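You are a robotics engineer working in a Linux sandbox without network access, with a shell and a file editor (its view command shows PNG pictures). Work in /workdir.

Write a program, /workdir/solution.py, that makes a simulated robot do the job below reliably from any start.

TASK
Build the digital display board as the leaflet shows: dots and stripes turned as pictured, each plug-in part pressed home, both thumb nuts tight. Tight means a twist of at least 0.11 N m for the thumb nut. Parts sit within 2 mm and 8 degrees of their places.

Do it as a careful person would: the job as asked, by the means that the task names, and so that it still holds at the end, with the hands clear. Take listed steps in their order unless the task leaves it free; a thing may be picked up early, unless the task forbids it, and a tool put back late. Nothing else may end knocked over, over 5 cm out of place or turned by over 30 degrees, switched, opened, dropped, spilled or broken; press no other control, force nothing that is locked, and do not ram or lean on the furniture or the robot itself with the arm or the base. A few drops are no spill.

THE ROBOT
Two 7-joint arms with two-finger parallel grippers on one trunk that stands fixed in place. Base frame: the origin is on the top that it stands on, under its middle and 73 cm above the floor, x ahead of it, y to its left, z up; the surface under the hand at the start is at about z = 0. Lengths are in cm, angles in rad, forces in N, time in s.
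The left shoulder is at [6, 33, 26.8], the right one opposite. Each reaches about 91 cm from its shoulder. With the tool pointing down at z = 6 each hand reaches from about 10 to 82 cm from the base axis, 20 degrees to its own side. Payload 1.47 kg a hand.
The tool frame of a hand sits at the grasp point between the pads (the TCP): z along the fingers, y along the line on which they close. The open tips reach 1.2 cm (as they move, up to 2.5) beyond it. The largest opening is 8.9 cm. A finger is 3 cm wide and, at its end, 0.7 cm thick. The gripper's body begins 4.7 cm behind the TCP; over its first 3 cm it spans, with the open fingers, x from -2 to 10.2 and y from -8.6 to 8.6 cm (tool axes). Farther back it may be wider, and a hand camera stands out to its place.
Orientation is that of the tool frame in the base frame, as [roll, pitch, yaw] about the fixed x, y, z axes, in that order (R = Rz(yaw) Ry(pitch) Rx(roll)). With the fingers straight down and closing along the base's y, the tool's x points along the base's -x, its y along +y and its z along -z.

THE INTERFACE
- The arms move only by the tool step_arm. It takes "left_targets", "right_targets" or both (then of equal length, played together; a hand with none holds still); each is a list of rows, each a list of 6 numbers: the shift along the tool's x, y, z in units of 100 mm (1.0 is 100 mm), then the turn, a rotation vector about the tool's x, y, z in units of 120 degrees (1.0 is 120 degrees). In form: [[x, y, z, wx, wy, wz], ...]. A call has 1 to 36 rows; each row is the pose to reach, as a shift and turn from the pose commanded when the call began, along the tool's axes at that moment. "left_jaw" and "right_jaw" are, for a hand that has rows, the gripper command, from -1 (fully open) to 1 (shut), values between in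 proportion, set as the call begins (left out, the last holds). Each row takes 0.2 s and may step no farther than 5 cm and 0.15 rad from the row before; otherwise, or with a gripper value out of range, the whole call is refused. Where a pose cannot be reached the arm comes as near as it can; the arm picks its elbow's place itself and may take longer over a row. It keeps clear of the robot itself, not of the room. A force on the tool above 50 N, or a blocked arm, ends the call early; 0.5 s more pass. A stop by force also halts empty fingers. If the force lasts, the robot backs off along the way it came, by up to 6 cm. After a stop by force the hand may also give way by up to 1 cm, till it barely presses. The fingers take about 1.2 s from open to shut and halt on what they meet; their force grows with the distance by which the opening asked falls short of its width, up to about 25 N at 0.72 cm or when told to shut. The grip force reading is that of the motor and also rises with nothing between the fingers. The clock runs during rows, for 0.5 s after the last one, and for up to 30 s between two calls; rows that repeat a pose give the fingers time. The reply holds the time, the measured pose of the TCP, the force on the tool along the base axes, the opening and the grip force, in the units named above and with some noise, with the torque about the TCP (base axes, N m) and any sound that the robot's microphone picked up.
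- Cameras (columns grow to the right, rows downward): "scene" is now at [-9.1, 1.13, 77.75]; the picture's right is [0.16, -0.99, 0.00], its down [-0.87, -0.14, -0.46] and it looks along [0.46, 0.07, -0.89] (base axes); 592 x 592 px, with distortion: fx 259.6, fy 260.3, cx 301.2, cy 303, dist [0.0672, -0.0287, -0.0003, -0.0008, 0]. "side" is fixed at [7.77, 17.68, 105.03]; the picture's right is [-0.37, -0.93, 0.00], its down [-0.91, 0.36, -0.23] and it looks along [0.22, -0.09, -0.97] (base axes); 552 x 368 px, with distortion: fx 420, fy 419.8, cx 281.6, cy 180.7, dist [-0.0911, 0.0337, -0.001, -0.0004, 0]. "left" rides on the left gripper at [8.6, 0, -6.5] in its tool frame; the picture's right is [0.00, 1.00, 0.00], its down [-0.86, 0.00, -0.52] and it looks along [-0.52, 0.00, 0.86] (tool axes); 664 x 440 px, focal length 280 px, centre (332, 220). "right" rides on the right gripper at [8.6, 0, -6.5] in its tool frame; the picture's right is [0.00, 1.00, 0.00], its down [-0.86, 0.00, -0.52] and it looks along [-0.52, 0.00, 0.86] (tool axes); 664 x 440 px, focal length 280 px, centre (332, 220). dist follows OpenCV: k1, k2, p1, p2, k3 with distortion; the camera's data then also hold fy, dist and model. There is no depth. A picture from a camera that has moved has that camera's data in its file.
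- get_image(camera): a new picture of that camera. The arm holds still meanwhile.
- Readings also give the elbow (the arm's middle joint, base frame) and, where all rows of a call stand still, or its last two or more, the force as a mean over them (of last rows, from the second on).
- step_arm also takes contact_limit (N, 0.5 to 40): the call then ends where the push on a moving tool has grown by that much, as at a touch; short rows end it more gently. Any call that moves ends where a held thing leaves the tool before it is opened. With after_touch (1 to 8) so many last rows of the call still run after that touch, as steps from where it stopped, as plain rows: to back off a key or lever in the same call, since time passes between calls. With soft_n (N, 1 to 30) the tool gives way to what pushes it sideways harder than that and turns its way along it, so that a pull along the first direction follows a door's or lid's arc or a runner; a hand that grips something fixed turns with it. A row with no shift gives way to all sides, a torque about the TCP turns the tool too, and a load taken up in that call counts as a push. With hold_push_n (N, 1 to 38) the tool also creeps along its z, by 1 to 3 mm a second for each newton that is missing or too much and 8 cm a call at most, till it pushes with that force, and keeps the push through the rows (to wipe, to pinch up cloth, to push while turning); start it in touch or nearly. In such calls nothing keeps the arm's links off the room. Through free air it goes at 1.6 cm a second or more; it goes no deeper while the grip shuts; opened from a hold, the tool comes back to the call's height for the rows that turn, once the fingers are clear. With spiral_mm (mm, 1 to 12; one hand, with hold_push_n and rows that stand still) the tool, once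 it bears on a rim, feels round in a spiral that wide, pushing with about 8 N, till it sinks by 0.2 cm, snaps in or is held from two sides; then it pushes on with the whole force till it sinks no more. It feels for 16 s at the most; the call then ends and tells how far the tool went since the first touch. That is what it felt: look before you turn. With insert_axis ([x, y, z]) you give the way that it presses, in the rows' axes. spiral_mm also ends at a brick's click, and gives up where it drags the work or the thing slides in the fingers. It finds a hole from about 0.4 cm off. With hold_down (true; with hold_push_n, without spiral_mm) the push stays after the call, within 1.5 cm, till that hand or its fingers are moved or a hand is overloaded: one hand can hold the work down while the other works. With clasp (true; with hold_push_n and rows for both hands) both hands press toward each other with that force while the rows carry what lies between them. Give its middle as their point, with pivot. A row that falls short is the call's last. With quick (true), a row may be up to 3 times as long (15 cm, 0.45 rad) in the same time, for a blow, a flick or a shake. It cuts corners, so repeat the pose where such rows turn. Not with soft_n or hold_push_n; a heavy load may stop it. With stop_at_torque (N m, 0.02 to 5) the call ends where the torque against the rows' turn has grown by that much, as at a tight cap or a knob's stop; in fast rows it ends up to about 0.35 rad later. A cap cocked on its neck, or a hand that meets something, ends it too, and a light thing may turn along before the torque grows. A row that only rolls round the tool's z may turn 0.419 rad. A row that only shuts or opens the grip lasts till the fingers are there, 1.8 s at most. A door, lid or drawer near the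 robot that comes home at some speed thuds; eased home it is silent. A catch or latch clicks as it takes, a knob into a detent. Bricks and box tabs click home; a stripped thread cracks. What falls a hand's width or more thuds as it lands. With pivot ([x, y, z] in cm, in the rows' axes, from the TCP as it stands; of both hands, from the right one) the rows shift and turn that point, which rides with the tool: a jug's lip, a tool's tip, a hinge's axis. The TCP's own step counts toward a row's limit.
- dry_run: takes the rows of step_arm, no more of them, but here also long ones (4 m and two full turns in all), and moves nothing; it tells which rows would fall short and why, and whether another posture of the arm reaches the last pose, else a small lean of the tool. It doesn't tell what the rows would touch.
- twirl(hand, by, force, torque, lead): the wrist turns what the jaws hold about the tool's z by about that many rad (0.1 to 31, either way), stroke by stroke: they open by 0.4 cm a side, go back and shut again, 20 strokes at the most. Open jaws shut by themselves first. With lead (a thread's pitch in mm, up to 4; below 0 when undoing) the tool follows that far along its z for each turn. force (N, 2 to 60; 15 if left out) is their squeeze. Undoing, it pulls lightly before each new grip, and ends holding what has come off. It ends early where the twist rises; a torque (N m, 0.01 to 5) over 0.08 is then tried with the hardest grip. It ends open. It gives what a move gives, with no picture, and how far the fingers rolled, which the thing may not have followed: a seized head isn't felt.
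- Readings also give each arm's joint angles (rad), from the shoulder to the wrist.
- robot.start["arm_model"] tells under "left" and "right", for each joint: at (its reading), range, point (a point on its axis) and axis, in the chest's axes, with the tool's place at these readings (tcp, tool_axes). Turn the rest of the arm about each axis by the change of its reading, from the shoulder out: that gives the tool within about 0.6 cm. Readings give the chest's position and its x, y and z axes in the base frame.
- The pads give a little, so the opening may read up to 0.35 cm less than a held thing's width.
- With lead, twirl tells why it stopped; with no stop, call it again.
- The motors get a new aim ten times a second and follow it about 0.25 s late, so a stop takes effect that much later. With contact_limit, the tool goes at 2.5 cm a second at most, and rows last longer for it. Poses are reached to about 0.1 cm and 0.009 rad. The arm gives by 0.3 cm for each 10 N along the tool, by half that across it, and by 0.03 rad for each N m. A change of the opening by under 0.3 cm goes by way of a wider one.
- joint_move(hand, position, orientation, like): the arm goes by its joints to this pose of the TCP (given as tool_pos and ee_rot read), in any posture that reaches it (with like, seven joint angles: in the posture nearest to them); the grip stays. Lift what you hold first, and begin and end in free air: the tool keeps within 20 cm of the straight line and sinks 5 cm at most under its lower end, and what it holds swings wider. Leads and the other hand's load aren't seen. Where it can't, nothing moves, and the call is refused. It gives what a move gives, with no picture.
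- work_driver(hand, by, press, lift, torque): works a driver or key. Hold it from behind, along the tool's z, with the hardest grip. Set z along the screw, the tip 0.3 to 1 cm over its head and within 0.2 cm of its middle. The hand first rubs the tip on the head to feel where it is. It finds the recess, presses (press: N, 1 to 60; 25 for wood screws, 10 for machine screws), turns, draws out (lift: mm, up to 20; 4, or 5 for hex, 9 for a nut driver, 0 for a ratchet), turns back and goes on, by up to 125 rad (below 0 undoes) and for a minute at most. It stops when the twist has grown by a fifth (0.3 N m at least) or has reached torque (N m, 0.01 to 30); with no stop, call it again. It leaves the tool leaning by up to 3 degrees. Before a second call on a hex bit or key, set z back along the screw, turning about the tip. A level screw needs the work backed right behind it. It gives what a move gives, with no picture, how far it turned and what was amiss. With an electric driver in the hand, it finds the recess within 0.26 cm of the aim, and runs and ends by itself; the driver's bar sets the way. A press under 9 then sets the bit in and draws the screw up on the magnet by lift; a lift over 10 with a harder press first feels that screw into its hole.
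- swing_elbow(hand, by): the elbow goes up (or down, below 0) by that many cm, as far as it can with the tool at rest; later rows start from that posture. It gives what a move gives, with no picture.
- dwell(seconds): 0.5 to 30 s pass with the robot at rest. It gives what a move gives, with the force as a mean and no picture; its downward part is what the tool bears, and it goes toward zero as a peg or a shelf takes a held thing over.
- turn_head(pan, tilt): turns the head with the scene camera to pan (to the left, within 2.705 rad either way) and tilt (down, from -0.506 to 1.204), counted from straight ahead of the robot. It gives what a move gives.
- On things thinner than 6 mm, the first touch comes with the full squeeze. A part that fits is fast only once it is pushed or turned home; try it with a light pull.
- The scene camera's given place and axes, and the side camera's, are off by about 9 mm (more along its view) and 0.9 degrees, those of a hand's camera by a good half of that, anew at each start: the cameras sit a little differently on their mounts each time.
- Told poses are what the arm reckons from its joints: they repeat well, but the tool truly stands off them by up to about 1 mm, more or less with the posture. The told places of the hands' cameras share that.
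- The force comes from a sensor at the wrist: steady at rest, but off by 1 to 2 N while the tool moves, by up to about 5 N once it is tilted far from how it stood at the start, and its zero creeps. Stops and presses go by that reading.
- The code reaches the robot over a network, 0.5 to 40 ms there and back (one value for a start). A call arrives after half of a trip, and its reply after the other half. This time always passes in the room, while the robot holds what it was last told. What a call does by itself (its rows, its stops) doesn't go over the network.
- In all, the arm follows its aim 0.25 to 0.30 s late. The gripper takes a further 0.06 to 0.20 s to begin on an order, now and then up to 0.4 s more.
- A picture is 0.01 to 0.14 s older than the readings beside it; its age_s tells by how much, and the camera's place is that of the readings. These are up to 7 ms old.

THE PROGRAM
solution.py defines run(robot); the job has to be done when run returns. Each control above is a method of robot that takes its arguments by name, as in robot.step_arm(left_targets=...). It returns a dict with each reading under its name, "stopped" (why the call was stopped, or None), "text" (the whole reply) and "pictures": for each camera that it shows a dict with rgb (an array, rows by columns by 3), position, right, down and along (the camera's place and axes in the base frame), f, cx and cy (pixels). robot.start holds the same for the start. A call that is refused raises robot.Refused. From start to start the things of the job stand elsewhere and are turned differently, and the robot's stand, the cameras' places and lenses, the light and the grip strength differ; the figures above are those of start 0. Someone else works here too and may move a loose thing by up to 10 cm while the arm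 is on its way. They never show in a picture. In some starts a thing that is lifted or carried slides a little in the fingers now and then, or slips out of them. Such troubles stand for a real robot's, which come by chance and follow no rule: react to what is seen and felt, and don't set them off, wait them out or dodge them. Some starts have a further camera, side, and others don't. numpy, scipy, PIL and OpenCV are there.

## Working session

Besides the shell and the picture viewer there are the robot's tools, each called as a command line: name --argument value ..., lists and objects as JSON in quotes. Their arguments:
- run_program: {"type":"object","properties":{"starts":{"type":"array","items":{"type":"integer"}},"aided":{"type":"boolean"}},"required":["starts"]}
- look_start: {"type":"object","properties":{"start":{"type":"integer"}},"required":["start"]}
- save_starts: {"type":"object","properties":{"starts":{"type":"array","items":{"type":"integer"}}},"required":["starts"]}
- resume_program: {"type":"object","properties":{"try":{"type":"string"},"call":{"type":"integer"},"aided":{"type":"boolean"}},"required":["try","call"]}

Start 0 reads:
t: 0.0
left_tool_pos: [40.18, 22.9, 26.47]
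left_ee_rot: [3.138, 0.0, 3.138]
left_ft_force: [0.0, 0.0, 0.0]
left_ft_torque: [0.0, 0.0, 0.0]
left_opening: 8.88
left_gripper_force: 0.0
left_joint angles: [1.309, -0.644, -0.819, 2.306, -0.469, 1.339, -2.424]
left_elbow: [5.89, 48.22, 52.39]
right_tool_pos: [38.63, -6.87, 30.21]
right_ee_rot: [3.14, 0.0, -3.142]
right_ft_force: [0.0, 0.0, 0.0]
right_ft_torque: [0.0, 0.0, 0.0]
right_opening: 8.88
right_gripper_force: 0.0
right_joint angles: [0.691, -0.208, -0.014, 2.047, -0.002, 1.3, -2.464]
right_elbow: [5.39, -33.59, 56.58]
chest position: [0.0, 0.01, 26.78]
chest axes: [[1.0, 0.0, 0.0], [0.0, 1.0, 0.0], [0.0, 0.0, 1.0]]
head pan, tilt: [0.161, 1.087]
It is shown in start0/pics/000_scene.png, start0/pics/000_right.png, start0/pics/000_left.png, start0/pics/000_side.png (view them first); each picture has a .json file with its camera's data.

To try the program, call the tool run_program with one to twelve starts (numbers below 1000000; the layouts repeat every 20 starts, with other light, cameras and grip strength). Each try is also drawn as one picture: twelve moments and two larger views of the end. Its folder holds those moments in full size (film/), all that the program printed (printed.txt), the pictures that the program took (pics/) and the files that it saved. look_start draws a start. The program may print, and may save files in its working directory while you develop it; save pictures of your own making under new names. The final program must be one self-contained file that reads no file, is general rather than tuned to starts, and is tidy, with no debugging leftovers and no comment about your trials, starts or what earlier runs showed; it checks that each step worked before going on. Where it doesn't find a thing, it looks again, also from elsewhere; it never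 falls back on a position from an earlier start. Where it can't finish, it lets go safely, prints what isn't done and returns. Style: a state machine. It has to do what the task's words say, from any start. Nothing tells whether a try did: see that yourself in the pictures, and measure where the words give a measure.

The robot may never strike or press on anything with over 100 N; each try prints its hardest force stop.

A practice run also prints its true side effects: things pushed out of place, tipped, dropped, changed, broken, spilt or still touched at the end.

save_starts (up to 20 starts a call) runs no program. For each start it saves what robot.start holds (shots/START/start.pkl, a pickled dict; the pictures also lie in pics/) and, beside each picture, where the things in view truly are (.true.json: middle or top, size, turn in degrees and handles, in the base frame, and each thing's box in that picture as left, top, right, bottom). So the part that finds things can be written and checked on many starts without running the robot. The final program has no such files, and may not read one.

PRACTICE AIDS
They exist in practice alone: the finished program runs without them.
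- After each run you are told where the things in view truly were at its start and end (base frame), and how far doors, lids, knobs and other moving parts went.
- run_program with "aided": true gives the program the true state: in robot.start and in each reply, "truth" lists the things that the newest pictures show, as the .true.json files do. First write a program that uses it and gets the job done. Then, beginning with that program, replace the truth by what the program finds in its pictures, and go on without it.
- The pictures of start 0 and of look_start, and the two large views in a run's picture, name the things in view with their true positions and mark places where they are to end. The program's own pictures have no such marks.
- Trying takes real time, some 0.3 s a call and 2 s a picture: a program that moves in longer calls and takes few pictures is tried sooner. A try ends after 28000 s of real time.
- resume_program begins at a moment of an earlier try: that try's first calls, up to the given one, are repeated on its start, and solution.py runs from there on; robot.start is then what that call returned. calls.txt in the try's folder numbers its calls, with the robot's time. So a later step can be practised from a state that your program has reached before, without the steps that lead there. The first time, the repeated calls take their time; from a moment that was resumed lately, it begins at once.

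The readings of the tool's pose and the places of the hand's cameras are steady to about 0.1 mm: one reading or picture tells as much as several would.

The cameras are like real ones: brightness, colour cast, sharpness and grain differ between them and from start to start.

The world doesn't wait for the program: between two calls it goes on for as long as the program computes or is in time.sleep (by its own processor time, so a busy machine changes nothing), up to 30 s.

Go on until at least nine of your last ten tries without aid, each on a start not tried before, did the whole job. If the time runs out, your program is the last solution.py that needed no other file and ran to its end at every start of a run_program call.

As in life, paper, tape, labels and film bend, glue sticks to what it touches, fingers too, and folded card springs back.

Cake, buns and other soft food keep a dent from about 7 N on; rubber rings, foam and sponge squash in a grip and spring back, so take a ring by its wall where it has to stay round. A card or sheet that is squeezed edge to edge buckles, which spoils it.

```bash
cd /workdir; ls -laR . | head -50; cat start0/pics/*.json; nproc; free -g; python3 -c "import cv2, scipy, numpy; print(cv2.__version__, scipy.__version__, numpy.__version__)"; pip list 2>/dev/null
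```

```text
.:
total 16
drwxr-xr-x  4 agent agent 4096 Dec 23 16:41 .
drwxr-xr-x 22 root  root  4096 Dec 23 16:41 ..
drwxr-xr-x  2 agent agent 4096 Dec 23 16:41 pics
drwxr-xr-x  3 agent agent 4096 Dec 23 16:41 start0

./pics:
total 8
drwxr-xr-x 2 agent agent 4096 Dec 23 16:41 .
drwxr-xr-x 4 agent agent 4096 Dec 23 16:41 ..

./start0:
total 12
drwxr-xr-x 3 agent agent 4096 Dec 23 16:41 .
drwxr-xr-x 4 agent agent 4096 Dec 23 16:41 ..
drwxr-xr-x 2 agent agent 4096 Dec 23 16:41 pics

./start0/pics:
total 1692
drwxr-xr-x 2 agent agent   4096 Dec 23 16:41 .
drwxr-xr-x 3 agent agent   4096 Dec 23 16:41 ..
-rw-r--r-- 1 agent agent    191 Jan  1  1970 000_left.json
-rw-r--r-- 1 agent agent 403395 Jan  1  1970 000_left.png
-rw-r--r-- 1 agent agent    192 Jan  1  1970 000_right.json
-rw-r--r-- 1 agent agent 475177 Jan  1  1970 000_right.png
-rw-r--r-- 1 agent agent    272 Jan  1  1970 000_scene.json
-rw-r--r-- 1 agent agent 518269 Jan  1  1970 000_scene.png
-rw-r--r-- 1 agent agent    274 Jan  1  1970 000_side.json
-rw-r--r-- 1 agent agent 301891 Jan  1  1970 000_side.png
{"position": [31.45, 22.76, 32.92], "right": [0.0021, 1.0, 0.0028], "down": [0.8553, -0.0032, 0.5182], "along": [0.5182, 0.0013, -0.8553], "f": 280.0, "cx": 332.0, "cy": 220.0, "age_s": 0.03}{"position": [30.04, -6.87, 36.63], "right": [-0.0014, 1.0, 0.0007], "down": [0.8552, 0.0009, 0.5183], "along": [0.5183, 0.0013, -0.8552], "f": 280.0, "cx": 332.0, "cy": 220.0, "age_s": 0.036}{"position": [-9.1, 1.13, 77.75], "right": [0.1607, -0.987, 0.0], "down": [-0.8741, -0.1423, -0.4644], "along": [0.4584, 0.0746, -0.8856], "f": 259.6, "cx": 301.2, "cy": 303.0, "fy": 260.3, "dist": [0.0672, -0.0287, -0.0003, -0.0008, 0], "model": "radial", "age_s": 0.029}{"position": [7.77, 17.68, 105.03], "right": [-0.3654, -0.9309, 0.0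], "down": [-0.9052, 0.3553, -0.2332], "along": [0.217, -0.0852, -0.9724], "f": 420.0, "cx": 281.6, "cy": 180.7, "fy": 419.8, "dist": [-0.0911, 0.0337, -0.001, -0.0004, 0], "model": "radial", "age_s": 0.094}2
               total        used        free      shared  buff/cache   available
Mem:               3           0           3           0           0           3
Swap:              0           0           0
4.12.0 1.16.1 2.3.5
```

View /workdir/start0/pics/000_scene.png

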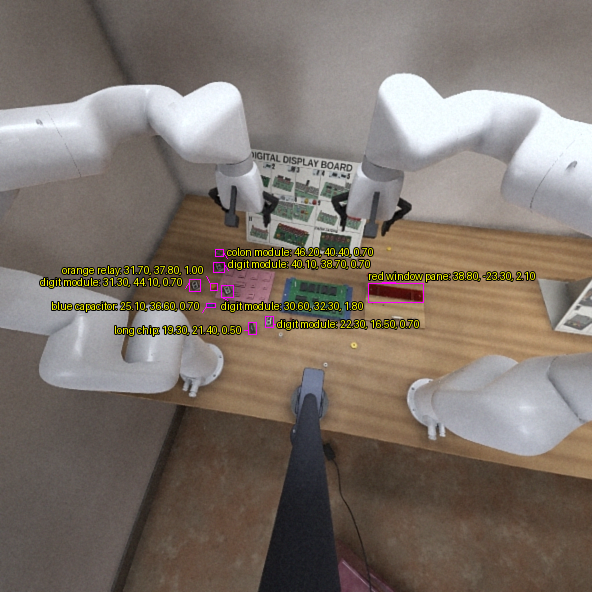

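View /workdir/start0/pics/000_right.png

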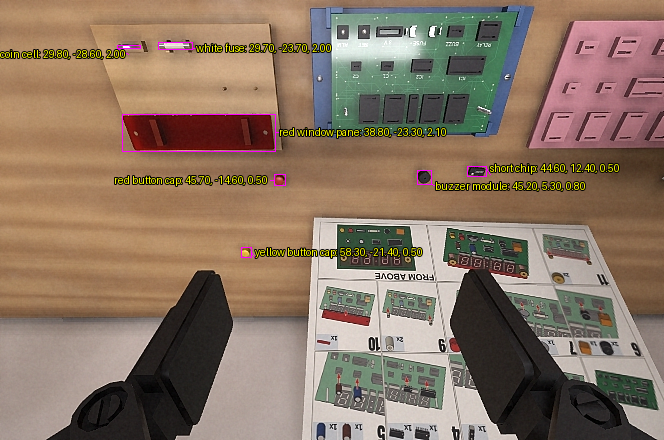

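View /workdir/start0/pics/000_left.png

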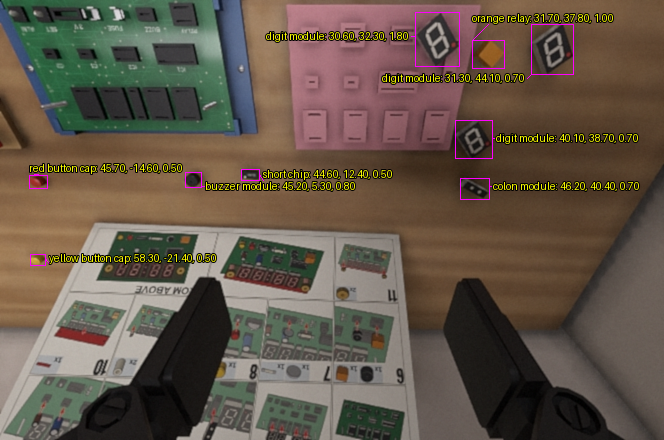

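View /workdir/start0/pics/000_side.png

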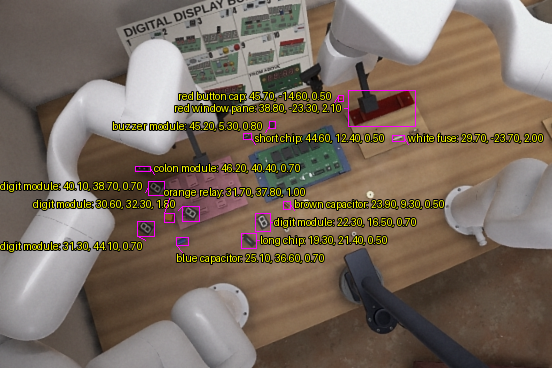

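save_starts --starts '[0,1,2,3,4,5,6,7,8,9,10,11,12,13,14,15,16,17,18,19]'

```text
shots/0: start.pkl, pics/000_scene.true.json, pics/000_right.true.json, pics/000_left.true.json, pics/000_side.true.json
shots/1: start.pkl, pics/000_scene.true.json, pics/000_right.true.json, pics/000_left.true.json, pics/000_side.true.json
shots/2: start.pkl, pics/000_scene.true.json, pics/000_right.true.json, pics/000_left.true.json, pics/000_side.true.json
shots/3: start.pkl, pics/000_scene.true.json, pics/000_right.true.json, pics/000_left.true.json, pics/000_side.true.json
shots/4: start.pkl, pics/000_scene.true.json, pics/000_right.true.json, pics/000_left.true.json, pics/000_side.true.json
shots/5: start.pkl, pics/000_scene.true.json, pics/000_right.true.json, pics/000_left.true.json, pics/000_side.true.json
shots/6: start.pkl, pics/000_scene.true.json, pics/000_right.true.json, pics/000_left.true.json, pics/000_side.true.json
shots/7: start.pkl, pics/000_scene.true.json, pics/000_right.true.json, pics/000_left.true.json, pics/000_side.true.json
shots/8: start.pkl, pics/000_scene.true.json, pics/000_right.true.json, pics/000_left.true.json, pics/000_side.true.json
shots/9: start.pkl, pics/000_scene.true.json, pics/000_right.true.json, pics/000_left.true.json, pics/000_side.true.json
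shots/10: start.pkl, pics/000_scene.true.json, pics/000_right.true.json, pics/000_left.true.json, pics/000_side.true.json
shots/11: start.pkl, pics/000_scene.true.json, pics/000_right.true.json, pics/000_left.true.json, pics/000_side.true.json
shots/12: start.pkl, pics/000_scene.true.json, pics/000_right.true.json, pics/000_left.true.json, pics/000_side.true.json
shots/13: start.pkl, pics/000_scene.true.json, pics/000_right.true.json, pics/000_left.true.json, pics/000_side.true.json
shots/14: start.pkl, pics/000_scene.true.json, pics/000_right.true.json, pics/000_left.true.json, pics/000_side.true.json
shots/15: start.pkl, pics/000_scene.true.json, pics/000_right.true.json, pics/000_left.true.json, pics/000_side.true.json
shots/16: start.pkl, pics/000_scene.true.json, pics/000_right.true.json, pics/000_left.true.json, pics/000_side.true.json
shots/17: start.pkl, pics/000_scene.true.json, pics/000_right.true.json, pics/000_left.true.json, pics/000_side.true.json
shots/18: start.pkl, pics/000_scene.true.json, pics/000_right.true.json, pics/000_left.true.json, pics/000_side.true.json
shots/19: start.pkl, pics/000_scene.true.json, pics/000_right.true.json, pics/000_left.true.json, pics/000_side.true.json
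```

```bash
cd /workdir; ls shots/0 shots/0/pics pics; for c in scene right left side; do echo $c; cat shots/0/pics/000_$c.true.json; echo; done; python3 -c "
import pickle
d=pickle.load(open('shots/0/start.pkl','rb'))
for k,v in d.items():
    if k=='pictures':
        for c,p in v.items(): print(c,{a:(b if a!='rgb' else b.shape) for a,b in p.items()})
    else: print(k,repr(v))
"
```

```text
pics:

shots/0:
pics
start.pkl

shots/0/pics:
000_left.json
000_left.png
000_left.true.json
000_right.json
000_right.png
000_right.true.json
000_scene.json
000_scene.png
000_scene.true.json
000_side.json
000_side.png
000_side.true.json
scene
{"time_s": 0.0, "things": [{"name": "coin cell", "centre": [29.8, -28.6, 2.0], "size": [2.0, 0.3, 2.0], "yaw": -90.0, "tilt": 6, "foot_top_z": [0.9, 3.1]}, {"name": "red window pane", "centre": [38.8, -23.3, 2.1], "size": [17.6, 4.2, 0.2], "yaw": -90.0, "tilt": 0, "foot_top_z": [2.0, 2.3], "box": [368, 283, 423, 302]}, {"name": "digit module", "centre": [40.1, 38.7, 0.7], "size": [2.5, 3.4, 1.4], "yaw": 132.0, "tilt": 0, "foot_top_z": [0.0, 1.4], "box": [213, 262, 224, 272]}, {"name": "digit module", "centre": [30.6, 32.3, 1.8], "size": [2.5, 3.4, 1.4], "yaw": 131.0, "tilt": 0, "foot_top_z": [1.1, 2.5], "box": [221, 285, 233, 297]}, {"name": "digit module", "centre": [31.3, 44.1, 0.7], "size": [2.5, 3.4, 1.4], "yaw": 129.0, "tilt": 0, "foot_top_z": [0.0, 1.4], "box": [189, 279, 200, 291]}, {"name": "digit module", "centre": [22.3, 16.5, 0.7], "size": [2.5, 3.4, 1.4], "yaw": 103.0, "tilt": 0, "foot_top_z": [0.0, 1.4], "box": [265, 316, 273, 327]}, {"name": "colon module", "centre": [46.2, 40.4, 0.7], "size": [1.0, 3.4, 1.4], "yaw": 153.0, "tilt": 0, "foot_top_z": [0.0, 1.4], "box": [215, 249, 223, 256]}, {"name": "long chip", "centre": [19.3,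 21.4, 0.5], "size": [3.6, 1.5, 1.0], "yaw": -153.0, "tilt": 0, "foot_top_z": [0.0, 1.0], "box": [248, 322, 256, 334]}, {"name": "short chip", "centre": [44.6, 12.4, 0.5], "size": [2.0, 1.0, 1.0], "yaw": 86.0, "tilt": 0, "foot_top_z": [0.0, 1.0]}, {"name": "blue capacitor", "centre": [25.1, 36.6, 0.7], "size": [1.3, 1.3, 2.7], "yaw": -178.0, "tilt": 90, "foot_top_z": [-0.1, 1.4], "box": [206, 303, 215, 307]}, {"name": "brown capacitor", "centre": [23.9, 9.3, 0.5], "size": [1.0, 1.0, 2.1], "yaw": 118.0, "tilt": 90, "foot_top_z": [-0.1, 1.1]}, {"name": "orange relay", "centre": [31.7, 37.8, 1.0], "size": [1.9, 1.5, 2.0], "yaw": 57.0, "tilt": 0, "foot_top_z": [0.0, 2.0], "box": [210, 283, 217, 290]}, {"name": "buzzer module", "centre": [45.2, 5.3, 0.8], "size": [1.6, 1.6, 1.5], "yaw": -37.0, "tilt": 0, "foot_top_z": [0.0, 1.5]}, {"name": "white fuse", "centre": [29.7, -23.7, 2.0], "size": [3.2, 0.6, 0.6], "yaw": -90.0, "tilt": 14, "foot_top_z": [1.6, 2.4]}, {"name": "red button cap", "centre": [45.7, -14.6, 0.5], "size": [1.3, 1.3, 1.0], "yaw": 132.0, "tilt": 0, "foot_top_z": [0.0, 1.0]}, {"name": "yellow button cap", "centre": [58.3, -21.4, 0.5], "size": [1.3, 1.3, 1.0], "yaw": 74.0, "tilt": 0, "foot_top_z": [0.0, 1.0]}]}
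right
{"time_s": 0.0, "things": [{"name": "coin cell", "centre": [29.8, -28.6, 2.0], "size": [2.0, 0.3, 2.0], "yaw": -90.0, "tilt": 6, "foot_top_z": [0.9, 3.1], "box": [117, 45, 140, 48]}, {"name": "red window pane", "centre": [38.8, -23.3, 2.1], "size": [17.6, 4.2, 0.2], "yaw": -90.0, "tilt": 0, "foot_top_z": [2.0, 2.3], "box": [122, 114, 275, 151]}, {"name": "digit module", "centre": [40.1, 38.7, 0.7], "size": [2.5, 3.4, 1.4], "yaw": 132.0, "tilt": 0, "foot_top_z": [0.0, 1.4]}, {"name": "digit module", "centre": [30.6, 32.3, 1.8], "size": [2.5, 3.4, 1.4], "yaw": 131.0, "tilt": 0, "foot_top_z": [1.1, 2.5]}, {"name": "digit module", "centre": [31.3, 44.1, 0.7], "size": [2.5, 3.4, 1.4], "yaw": 129.0, "tilt": 0, "foot_top_z": [0.0, 1.4]}, {"name": "digit module", "centre": [22.3, 16.5, 0.7], "size": [2.5, 3.4, 1.4], "yaw": 103.0, "tilt": 0, "foot_top_z": [0.0, 1.4]}, {"name": "colon module", "centre": [46.2, 40.4, 0.7], "size": [1.0, 3.4, 1.4], "yaw": 153.0, "tilt": 0, "foot_top_z": [0.0, 1.4]}, {"name": "long chip", "centre": [19.3, 21.4, 0.5], "size": [3.6, 1.5, 1.0], "yaw": -153.0, "tilt": 0, "foot_top_z": [0.0, 1.0]}, {"name": "short chip", "centre": [44.6, 12.4, 0.5], "size": [2.0, 1.0, 1.0], "yaw": 86.0, "tilt": 0, "foot_top_z": [0.0, 1.0], "box": [467, 166, 486, 176]}, {"name": "blue capacitor", "centre": [25.1, 36.6, 0.7], "size": [1.3, 1.3, 2.7], "yaw": -178.0, "tilt": 90, "foot_top_z": [-0.1, 1.4]}, {"name": "brown capacitor", "centre": [23.9, 9.3, 0.5], "size": [1.0, 1.0, 2.1], "yaw": 118.0, "tilt": 90, "foot_top_z": [-0.1, 1.1]}, {"name": "orange relay", "centre": [31.7, 37.8, 1.0], "size": [1.9, 1.5, 2.0], "yaw": 57.0, "tilt": 0, "foot_top_z": [0.0, 2.0]}, {"name": "buzzer module", "centre": [45.2, 5.3, 0.8], "size": [1.6, 1.6, 1.5], "yaw": -37.0, "tilt": 0, "foot_top_z":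 [0.0, 1.5], "box": [417, 170, 431, 184]}, {"name": "white fuse", "centre": [29.7, -23.7, 2.0], "size": [3.2, 0.6, 0.6], "yaw": -90.0, "tilt": 14, "foot_top_z": [1.6, 2.4], "box": [158, 42, 192, 49]}, {"name": "red button cap", "centre": [45.7, -14.6, 0.5], "size": [1.3, 1.3, 1.0], "yaw": 132.0, "tilt": 0, "foot_top_z": [0.0, 1.0], "box": [274, 174, 285, 185]}, {"name": "yellow button cap", "centre": [58.3, -21.4, 0.5], "size": [1.3, 1.3, 1.0], "yaw": 74.0, "tilt": 0, "foot_top_z": [0.0, 1.0], "box": [241, 247, 251, 257]}]}
left
{"time_s": 0.0, "things": [{"name": "coin cell", "centre": [29.8, -28.6, 2.0], "size": [2.0, 0.3, 2.0], "yaw": -90.0, "tilt": 6, "foot_top_z": [0.9, 3.1]}, {"name": "red window pane", "centre": [38.8, -23.3, 2.1], "size": [17.6, 4.2, 0.2], "yaw": -90.0, "tilt": 0, "foot_top_z": [2.0, 2.3]}, {"name": "digit module", "centre": [40.1, 38.7, 0.7], "size": [2.5, 3.4, 1.4], "yaw": 132.0, "tilt": 0, "foot_top_z": [0.0, 1.4], "box": [455, 120, 492, 158]}, {"name": "digit module", "centre": [30.6, 32.3, 1.8], "size": [2.5, 3.4, 1.4], "yaw": 131.0, "tilt": 0, "foot_top_z": [1.1, 2.5], "box": [415, 12, 459, 66]}, {"name": "digit module", "centre": [31.3, 44.1, 0.7], "size": [2.5, 3.4, 1.4], "yaw": 129.0, "tilt": 0, "foot_top_z": [0.0, 1.4], "box": [531, 24, 573, 74]}, {"name": "digit module", "centre": [22.3, 16.5, 0.7], "size": [2.5, 3.4, 1.4], "yaw": 103.0, "tilt": 0, "foot_top_z": [0.0, 1.4]}, {"name": "colon module", "centre": [46.2, 40.4, 0.7], "size": [1.0, 3.4, 1.4], "yaw": 153.0, "tilt": 0, "foot_top_z": [0.0, 1.4], "box": [460, 178, 489, 199]}, {"name": "long chip", "centre": [19.3, 21.4, 0.5], "size": [3.6, 1.5, 1.0], "yaw": -153.0, "tilt": 0, "foot_top_z": [0.0, 1.0]}, {"name": "short chip", "centre": [44.6, 12.4, 0.5], "size": [2.0, 1.0, 1.0], "yaw":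 86.0, "tilt": 0, "foot_top_z": [0.0, 1.0], "box": [241, 169, 259, 180]}, {"name": "blue capacitor", "centre": [25.1, 36.6, 0.7], "size": [1.3, 1.3, 2.7], "yaw": -178.0, "tilt": 90, "foot_top_z": [-0.1, 1.4]}, {"name": "brown capacitor", "centre": [23.9, 9.3, 0.5], "size": [1.0, 1.0, 2.1], "yaw": 118.0, "tilt": 90, "foot_top_z": [-0.1, 1.1]}, {"name": "orange relay", "centre": [31.7, 37.8, 1.0], "size": [1.9, 1.5, 2.0], "yaw": 57.0, "tilt": 0, "foot_top_z": [0.0, 2.0], "box": [472, 40, 504, 68]}, {"name": "buzzer module", "centre": [45.2, 5.3, 0.8], "size": [1.6, 1.6, 1.5], "yaw": -37.0, "tilt": 0, "foot_top_z": [0.0, 1.5], "box": [185, 172, 201, 187]}, {"name": "white fuse", "centre": [29.7, -23.7, 2.0], "size": [3.2, 0.6, 0.6], "yaw": -90.0, "tilt": 14, "foot_top_z": [1.6, 2.4]}, {"name": "red button cap", "centre": [45.7, -14.6, 0.5], "size": [1.3, 1.3, 1.0], "yaw": 132.0, "tilt": 0, "foot_top_z": [0.0, 1.0], "box": [29, 175, 47, 188]}, {"name": "yellow button cap", "centre": [58.3, -21.4, 0.5], "size": [1.3, 1.3, 1.0], "yaw": 74.0, "tilt": 0, "foot_top_z": [0.0, 1.0], "box": [30, 254, 45, 265]}]}
side
{"time_s": 0.0, "things": [{"name": "coin cell", "centre": [29.8, -28.6, 2.0], "size": [2.0, 0.3, 2.0], "yaw": -90.0, "tilt": 6, "foot_top_z": [0.9, 3.1]}, {"name": "red window pane", "centre": [38.8, -23.3, 2.1], "size": [17.6, 4.2, 0.2], "yaw": -90.0, "tilt": 0, "foot_top_z": [2.0, 2.3], "box": [348, 90, 415, 126]}, {"name": "digit module", "centre": [40.1, 38.7, 0.7], "size": [2.5, 3.4, 1.4], "yaw": 132.0, "tilt": 0, "foot_top_z": [0.0, 1.4], "box": [148, 181, 164, 195]}, {"name": "digit module", "centre": [30.6, 32.3, 1.8], "size": [2.5, 3.4, 1.4], "yaw": 131.0, "tilt": 0, "foot_top_z": [1.1, 2.5], "box": [182, 206, 199, 221]}, {"name": "digit module", "centre": [31.3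, 44.1, 0.7], "size": [2.5, 3.4, 1.4], "yaw": 129.0, "tilt": 0, "foot_top_z": [0.0, 1.4], "box": [137, 221, 154, 236]}, {"name": "digit module", "centre": [22.3, 16.5, 0.7], "size": [2.5, 3.4, 1.4], "yaw": 103.0, "tilt": 0, "foot_top_z": [0.0, 1.4], "box": [255, 213, 270, 231]}, {"name": "colon module", "centre": [46.2, 40.4, 0.7], "size": [1.0, 3.4, 1.4], "yaw": 153.0, "tilt": 0, "foot_top_z": [0.0, 1.4], "box": [135, 166, 150, 171]}, {"name": "long chip", "centre": [19.3, 21.4, 0.5], "size": [3.6, 1.5, 1.0], "yaw": -153.0, "tilt": 0, "foot_top_z": [0.0, 1.0], "box": [241, 233, 256, 248]}, {"name": "short chip", "centre": [44.6, 12.4, 0.5], "size": [2.0, 1.0, 1.0], "yaw": 86.0, "tilt": 0, "foot_top_z": [0.0, 1.0], "box": [243, 133, 251, 139]}, {"name": "blue capacitor", "centre": [25.1, 36.6, 0.7], "size": [1.3, 1.3, 2.7], "yaw": -178.0, "tilt": 90, "foot_top_z": [-0.1, 1.4], "box": [176, 237, 188, 245]}, {"name": "brown capacitor", "centre": [23.9, 9.3, 0.5], "size": [1.0, 1.0, 2.1], "yaw": 118.0, "tilt": 90, "foot_top_z": [-0.1, 1.1], "box": [283, 201, 290, 209]}, {"name": "orange relay", "centre": [31.7, 37.8, 1.0], "size": [1.9, 1.5, 2.0], "yaw": 57.0, "tilt": 0, "foot_top_z": [0.0, 2.0], "box": [164, 213, 174, 222]}, {"name": "buzzer module", "centre": [45.2, 5.3, 0.8], "size": [1.6, 1.6, 1.5], "yaw": -37.0, "tilt": 0, "foot_top_z": [0.0, 1.5], "box": [269, 121, 275, 128]}, {"name": "white fuse", "centre": [29.7, -23.7, 2.0], "size": [3.2, 0.6, 0.6], "yaw": -90.0, "tilt": 14, "foot_top_z": [1.6, 2.4], "box": [392, 135, 404, 141]}, {"name": "red button cap", "centre": [45.7, -14.6, 0.5], "size": [1.3, 1.3, 1.0], "yaw": 132.0, "tilt": 0, "foot_top_z": [0.0, 1.0], "box": [338, 95, 343, 101]}, {"name": "yellow button cap", "centre": [58.3, -21.4, 0.5], "size": [1.3, 1.3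, 1.0], "yaw": 74.0, "tilt": 0, "foot_top_z": [0.0, 1.0]}]}
stopped None
text 't: 0.0\nleft_tool_pos: [40.18, 22.9, 26.47]\nleft_ee_rot: [3.138, 0.0, 3.138]\nleft_ft_force: [0.0, 0.0, 0.0]\nleft_ft_torque: [0.0, 0.0, 0.0]\nleft_opening: 8.88\nleft_gripper_force: 0.0\nleft_joint angles: [1.309, -0.644, -0.819, 2.306, -0.469, 1.339, -2.424]\nleft_elbow: [5.89, 48.22, 52.39]\nright_tool_pos: [38.63, -6.87, 30.21]\nright_ee_rot: [3.14, 0.0, -3.142]\nright_ft_force: [0.0, 0.0, 0.0]\nright_ft_torque: [0.0, 0.0, 0.0]\nright_opening: 8.88\nright_gripper_force: 0.0\nright_joint angles: [0.691, -0.208, -0.014, 2.047, -0.002, 1.3, -2.464]\nright_elbow: [5.39, -33.59, 56.58]\nchest position: [0.0, 0.01, 26.78]\nchest axes: [[1.0, 0.0, 0.0], [0.0, 1.0, 0.0], [0.0, 0.0, 1.0]]\nhead pan, tilt: [0.161, 1.087]'
t 0.0
left_tool_pos [40.18, 22.9, 26.47]
left_ee_rot [3.138, 0.0, 3.138]
left_ft_force [0.0, 0.0, 0.0]
left_ft_torque [0.0, 0.0, 0.0]
left_opening 8.88
left_gripper_force 0.0
left_joint angles [1.309, -0.644, -0.819, 2.306, -0.469, 1.339, -2.424]
left_elbow [5.89, 48.22, 52.39]
right_tool_pos [38.63, -6.87, 30.21]
right_ee_rot [3.14, 0.0, -3.142]
right_ft_force [0.0, 0.0, 0.0]
right_ft_torque [0.0, 0.0, 0.0]
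right_opening 8.88
right_gripper_force 0.0
right_joint angles [0.691, -0.208, -0.014, 2.047, -0.002, 1.3, -2.464]
right_elbow [5.39, -33.59, 56.58]
chest position [0.0, 0.01, 26.78]
chest axes [[1.0, 0.0, 0.0], [0.0, 1.0, 0.0], [0.0, 0.0, 1.0]]
head pan, tilt [0.161, 1.087]
scene {'position': array([-9.1 ,  1.13, 77.75]), 'right': array([ 0.1607, -0.987 ,  0.    ]), 'down': array([-0.8741, -0.1423, -0.4644]), 'along': array([ 0.4584,  0.0746, -0.8856]), 'f': 259.6, 'cx': 301.2, 'cy': 303.0, 'fy': 260.3, 'dist': array([ 0.0672, -0.0287, -0.0003, -0.0008,  0.    ]), 'model': 'radial', 'age_s': 0.029, 'rgb': (592, 592, 3)}
right {'position': array([30.04, -6.87, 36.63]), 'right': array([-1.4e-03,  1.0e+00,  7.0e-04]), 'down': array([0.8552, 0.0009, 0.5183]), 'along': array([ 0.5183,  0.0013, -0.8552]), 'f': 280.0, 'cx': 332.0, 'cy': 220.0, 'age_s': 0.036, 'rgb': (440, 664, 3)}
left {'position': array([31.45, 22.76, 32.92]), 'right': array([0.0021, 1.    , 0.0028]), 'down': array([ 0.8553, -0.0032,  0.5182]), 'along': array([ 0.5182,  0.0013, -0.8553]), 'f': 280.0, 'cx': 332.0, 'cy': 220.0, 'age_s': 0.03, 'rgb': (440, 664, 3)}
side {'position': array([  7.77,  17.68, 105.03]), 'right': array([-0.3654, -0.9309,  0.    ]), 'down': array([-0.9052,  0.3553, -0.2332]), 'along': array([ 0.217 , -0.0852, -0.9724]), 'f': 420.0, 'cx': 281.6, 'cy': 180.7, 'fy': 419.8, 'dist': array([-0.0911,  0.0337, -0.001 , -0.0004,  0.    ]), 'model': 'radial', 'age_s': 0.094, 'rgb': (368, 552, 3)}
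arm_model {'left': {'at': [1.30952, -0.64315, -0.81838, 2.30628, -0.46932, 1.33832, -2.42496], 'range': [[-3.05433, 3.05433], [-2.02458, 2.05949], [-3.05433, 3.05433], [-0.05236, 3.15905], [-3.05433, 3.05433], [-1.65806, 3.10669], [-3.05433, 3.05433]], 'point': [[6.0, 33.0, 0.0], [6.0, 33.0, 0.0], [1.46, 49.98, 23.45], [5.91, 48.19, 25.6], [34.47, 27.81, 24.35], [34.47, 27.81, 24.35], [40.18, 22.83, 14.63]], 'axis': [[0.0, 0.0, -1.0], [0.9661, 0.2582, 0.0], [0.1549, -0.5794, -0.8002], [0.5094, 0.7408, -0.4378], [-0.7316, 0.6407, 0.233], [0.6593, 0.7519, 0.0023], [0.0005, -0.0035, 1.0]], 'slides': [False, False, False, False, False, False, False], 'tcp': [40.18, 22.89, -0.35], 'tool_axes': [[-1.0, 0.0032, 0.0005], [0.0033, 1.0, 0.0035], [-0.0005, 0.0035, -1.0]]}, 'right': {'at': [0.69115, -0.20752, -0.01484, 2.04797, -0.00209, 1.30044, -2.46458], 'range': [[-3.05433, 3.05433], [-2.02458, 2.05949], [-3.05433, 3.05433], [-0.05236, 3.15905], [-3.05433, 3.05433], [-1.65806, 3.10669], [-3.05433, 3.05433]], 'point': [[6.0, -33.0, 0.0], [6.0, -33.0, 0.0], [1.35, -36.85, 28.67], [5.36, -33.63, 29.76], [32.7, -11.66, 28.1], [32.7, -11.66, 28.1], [38.62, -6.89, 18.4]], 'axis': [[0.0, 0.0, 1.0], [-0.6374, 0.7705, 0.0], [-0.1588, -0.1313, 0.9785], [-0.6262, 0.7797, 0.0031], [0.751, 0.6042, -0.2664], [-0.6266, 0.7793, 0.001], [-0.0002, 0.0012, -1.0]], 'slides': [False, False, False, False, False, False, False], 'tcp': [38.62, -6.87, 3.43], 'tool_axes': [[-1.0, -0.0002, 0.0002], [-0.0002, 1.0, 0.0012], [-0.0002, 0.0012, -1.0]]}}
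```

```bash
cd /workdir; mkdir -p v; python3 -c "
import pickle,cv2,numpy as np
ims=[]
for s in range(20):
    d=pickle.load(open(f'shots/{s}/start.pkl','rb'))
    print(s,list(d['pictures']),d['left_tool_pos'],d['right_tool_pos'],d['head pan, tilt'],{c:p['rgb'].shape for c,p in d['pictures'].items()}, d['pictures']['scene']['position'], d['pictures']['left']['f'], d['pictures']['right']['f'])
    im=d['pictures']['scene']['rgb'][120:420,130:480,::-1].copy()
    cv2.putText(im,str(s),(5,20),0,0.7,(0,255,255),2)
    ims.append(im)
m=np.vstack([np.hstack(ims[i*5:i*5+5]) for i in range(4)])
cv2.imwrite('v/all_scene.png',m)
d=pickle.load(open('shots/0/start.pkl','rb'))
im=d['pictures']['right']['rgb'][::-1,::-1,::-1]
cv2.imwrite('v/r0.png',cv2.resize(im,None,fx=2.5,fy=2.5,interpolation=cv2.INTER_CUBIC))
"
```

```text
0 ['scene', 'right', 'left', 'side'] [40.18, 22.9, 26.47] [38.63, -6.87, 30.21] [0.161, 1.087] {'scene': (592, 592, 3), 'right': (440, 664, 3), 'left': (440, 664, 3), 'side': (368, 552, 3)} [-9.1   1.13 77.75] 280.0 280.0Traceback (most recent call last):
  File "<string>", line 6, in <module>
    print(s,list(d['pictures']),d['left_tool_pos'],d['right_tool_pos'],d['head pan, tilt'],{c:p['rgb'].shape for c,p in d['pictures'].items()}, d['pictures']['scene']['position'], d['pictures']['left']['f'], d['pictures']['right']['f'])
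                                                                       ~^^^^^^^^^^^^^^^^^^
KeyError: 'head pan, tilt'
```

View /workdir/v/all_scene.png

```text
The path /workdir/v/all_scene.png does not exist. Please provide a valid path.
```

View /workdir/v/r0.png

```text
The path /workdir/v/r0.png does not exist. Please provide a valid path.
```

```bash
cd /workdir; mkdir -p v; python3 -c "
import pickle,cv2,numpy as np
ims=[]
for s in range(20):
    d=pickle.load(open(f'shots/{s}/start.pkl','rb'))
    print(s,d.get('left_tool_pos'),d.get('right_tool_pos'),d.get('head pan, tilt'),{c:(p['rgb'].shape,p['f']) for c,p in d['pictures'].items()}, d['pictures']['scene']['position'],d.get('chest position'))
    im=cv2.resize(d['pictures']['scene']['rgb'][:,:,::-1].copy(),(400,400))
    cv2.putText(im,str(s),(5,20),0,0.7,(0,255,255),2)
    ims.append(im)
m=np.vstack([np.hstack(ims[i*5:i*5+5]) for i in range(4)])
cv2.imwrite('v/all_scene.png',m)
d=pickle.load(open('shots/0/start.pkl','rb'))
im=d['pictures']['right']['rgb'][::-1,::-1,::-1]
cv2.imwrite('v/r0.png',cv2.resize(im,None,fx=2.5,fy=2.5,interpolation=cv2.INTER_CUBIC))
d=pickle.load(open('shots/1/start.pkl','rb'))
print(d['text'])
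"
```

```text
0 [40.18, 22.9, 26.47] [38.63, -6.87, 30.21] [0.161, 1.087] {'scene': ((592, 592, 3), 259.6), 'right': ((440, 664, 3), 280.0), 'left': ((440, 664, 3), 280.0), 'side': ((368, 552, 3), 420.0)} [-9.1   1.13 77.75] [0.0, 0.01, 26.78]
1 [44.96, 28.04, 32.59] [44.74, -11.84, 27.84] None {'scene': ((592, 592, 3), 696.2), 'right': ((440, 664, 3), 280.0), 'left': ((440, 664, 3), 280.0), 'side': ((368, 552, 3), 380.3)} [ 28.06 -89.87  43.51] [0.0, -0.01, 26.81]
2 [38.98, 3.47, 30.35] [49.04, -42.11, 28.59] [-0.033, 1.159] {'scene': ((592, 592, 3), 291.0), 'right': ((440, 664, 3), 280.0), 'left': ((440, 664, 3), 280.0), 'side': ((368, 552, 3), 461.4)} [-9.6  -0.21 77.28] [0.0, -0.02, 26.79]
3 [36.87, 13.28, 34.56] [36.16, -15.16, 33.28] None {'scene': ((592, 592, 3), 781.9), 'right': ((440, 664, 3), 280.0), 'left': ((440, 664, 3), 280.0), 'side': ((368, 552, 3), 461.4)} [  48.33 -122.52   57.02] [-0.01, -0.01, 26.8]
4 [44.04, 14.36, 28.76] [41.14, -21.22, 30.81] None {'scene': ((592, 592, 3), 711.0), 'right': ((440, 664, 3), 280.0), 'left': ((440, 664, 3), 280.0), 'side': ((368, 552, 3), 461.4)} [ 32.   -88.73  31.37] [-0.0, 0.01, 26.79]
5 [36.06, 29.04, 33.8] [38.84, -4.98, 29.7] None {'scene': ((592, 592, 3), 601.4), 'right': ((440, 664, 3), 280.0), 'left': ((440, 664, 3), 280.0), 'side': ((368, 552, 3), 461.4)} [  4.42 -74.78  62.86] [-0.0, -0.01, 26.81]
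6 [34.81, 18.02, 33.1] [37.29, -11.79, 29.86] None {'scene': ((592, 592, 3), 710.0), 'right': ((440, 664, 3), 280.0), 'left': ((440, 664, 3), 280.0), 'side': ((368, 552, 3), 452.6)} [ 21.88 -87.21  52.5 ] [-0.01, -0.02, 26.8]
7 [46.15, 3.53, 22.68] [45.1, -39.04, 26.46] None {'scene': ((592, 592, 3), 791.0), 'right': ((440, 664, 3), 280.0), 'left': ((440, 664, 3), 280.0), 'side': ((368, 552, 3), 366.9)} [  21.76 -125.12   50.49] [-0.0, 0.0, 26.79]
8 [42.72, 17.74, 26.6] [43.85, -14.88, 29.18] None {'scene': ((592, 592, 3), 687.4), 'right': ((440, 664, 3), 280.0), 'left': ((440, 664, 3), 280.0), 'side': ((368, 552, 3), 447.4)} [ 22.13 -87.26  47.81] [-0.0, 0.0, 26.8]
9 [37.78, 10.14, 31.47] [35.66, -16.11, 33.48] [0.002, 1.061] {'scene': ((592, 592, 3), 263.2), 'right': ((440, 664, 3), 280.0), 'left': ((440, 664, 3), 280.0), 'side': ((368, 552, 3), 422.9)} [-8.800e+00  1.000e-02  7.795e+01] [0.01, -0.01, 26.81]
10 [37.66, 10.66, 33.57] [38.54, -25.6, 32.3] None {'scene': ((592, 592, 3), 734.7), 'right': ((440, 664, 3), 280.0), 'left': ((440, 664, 3), 280.0), 'side': ((368, 552, 3), 461.4)} [ 24.07 -95.29  33.48] [-0.0, 0.03, 26.81]
11 [42.92, 31.75, 27.17] [46.34, -1.45, 29.5] None {'scene': ((592, 592, 3), 732.7), 'right': ((440, 664, 3), 280.0), 'left': ((440, 664, 3), 280.0), 'side': ((368, 552, 3), 461.4)} [ 21.45 -85.45  38.87] [0.01, -0.0, 26.8]
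12 [44.4, 30.44, 25.33] [45.51, -8.43, 26.83] None {'scene': ((592, 592, 3), 561.6), 'right': ((440, 664, 3), 280.0), 'left': ((440, 664, 3), 280.0), 'side': ((368, 552, 3), 424.0)} [ 49.27 -80.85  49.08] [-0.01, 0.0, 26.81]
13 [38.99, 3.73, 30.9] [37.93, -26.46, 33.26] None {'scene': ((592, 592, 3), 693.1), 'right': ((440, 664, 3), 280.0), 'left': ((440, 664, 3), 280.0), 'side': ((368, 552, 3), 384.8)} [ 10.2  -95.44  35.16] [-0.0, -0.01, 26.78]
14 [37.09, 27.68, 35.14] [38.32, -8.34, 35.65] None {'scene': ((592, 592, 3), 732.4), 'right': ((440, 664, 3), 280.0), 'left': ((440, 664, 3), 280.0), 'side': ((368, 552, 3), 448.8)} [ 30.42 -82.51  36.77] [0.01, 0.01, 26.8]
15 [36.02, 15.4, 32.96] [35.67, -16.14, 32.19] None {'scene': ((592, 592, 3), 623.3), 'right': ((440, 664, 3), 280.0), 'left': ((440, 664, 3), 280.0), 'side': ((368, 552, 3), 445.8)} [ 44.38 -92.25  36.69] [-0.01, -0.01, 26.79]
16 [46.17, 3.38, 22.61] [44.13, -36.36, 29.79] None {'scene': ((592, 592, 3), 637.6), 'right': ((440, 664, 3), 280.0), 'left': ((440, 664, 3), 280.0), 'side': ((368, 552, 3), 461.1)} [ 27.04 -92.23  56.22] [-0.0, 0.0, 26.79]
17 [38.9, 25.04, 33.39] [35.83, -15.75, 31.66] None {'scene': ((592, 592, 3), 791.0), 'right': ((440, 664, 3), 280.0), 'left': ((440, 664, 3), 280.0), 'side': ((368, 552, 3), 393.0)} [   1.83 -119.3    36.2 ] [-0.01, 0.01, 26.8]
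18 [37.78, 10.32, 30.65] [37.89, -26.65, 31.84] None {'scene': ((592, 592, 3), 737.6), 'right': ((440, 664, 3), 280.0), 'left': ((440, 664, 3), 280.0), 'side': ((368, 552, 3), 461.4)} [ 10.7  -95.11  35.86] [-0.03, 0.0, 26.81]
19 [39.0, 3.26, 28.62] [45.14, -43.19, 31.07] None {'scene': ((592, 592, 3), 603.1), 'right': ((440, 664, 3), 280.0), 'left': ((440, 664, 3), 280.0), 'side': ((368, 552, 3), 385.1)} [ 32.2  -93.92  54.34] [-0.0, -0.01, 26.79]
t: 0.0
left_tool_pos: [44.96, 28.04, 32.59]
left_ee_rot: [-3.14, 0.0, -3.141]
left_ft_force: [0.0, 0.0, 0.0]
left_ft_torque: [0.0, 0.0, 0.0]
left_opening: 8.87
left_gripper_force: 0.0
left_joint angles: [1.176, -0.485, -0.833, 2.046, -0.353, 1.443, -2.691]
left_elbow: [5.51, 44.2, 54.41]
right_tool_pos: [44.74, -11.84, 27.84]
right_ee_rot: [3.14, -0.002, 3.14]
right_ft_force: [0.0, 0.0, 0.0]
right_ft_torque: [0.0, 0.0, 0.0]
right_opening: 8.87
right_gripper_force: 0.0
right_joint angles: [0.632, -0.122, -0.126, 2.028, -0.014, 1.234, -2.628]
right_elbow: [7.68, -32.6, 56.52]
chest position: [0.0, -0.01, 26.81]
chest axes: [[1.0, 0.0, 0.0], [0.0, 1.0, 0.0], [0.0, 0.0, 1.0]]
```

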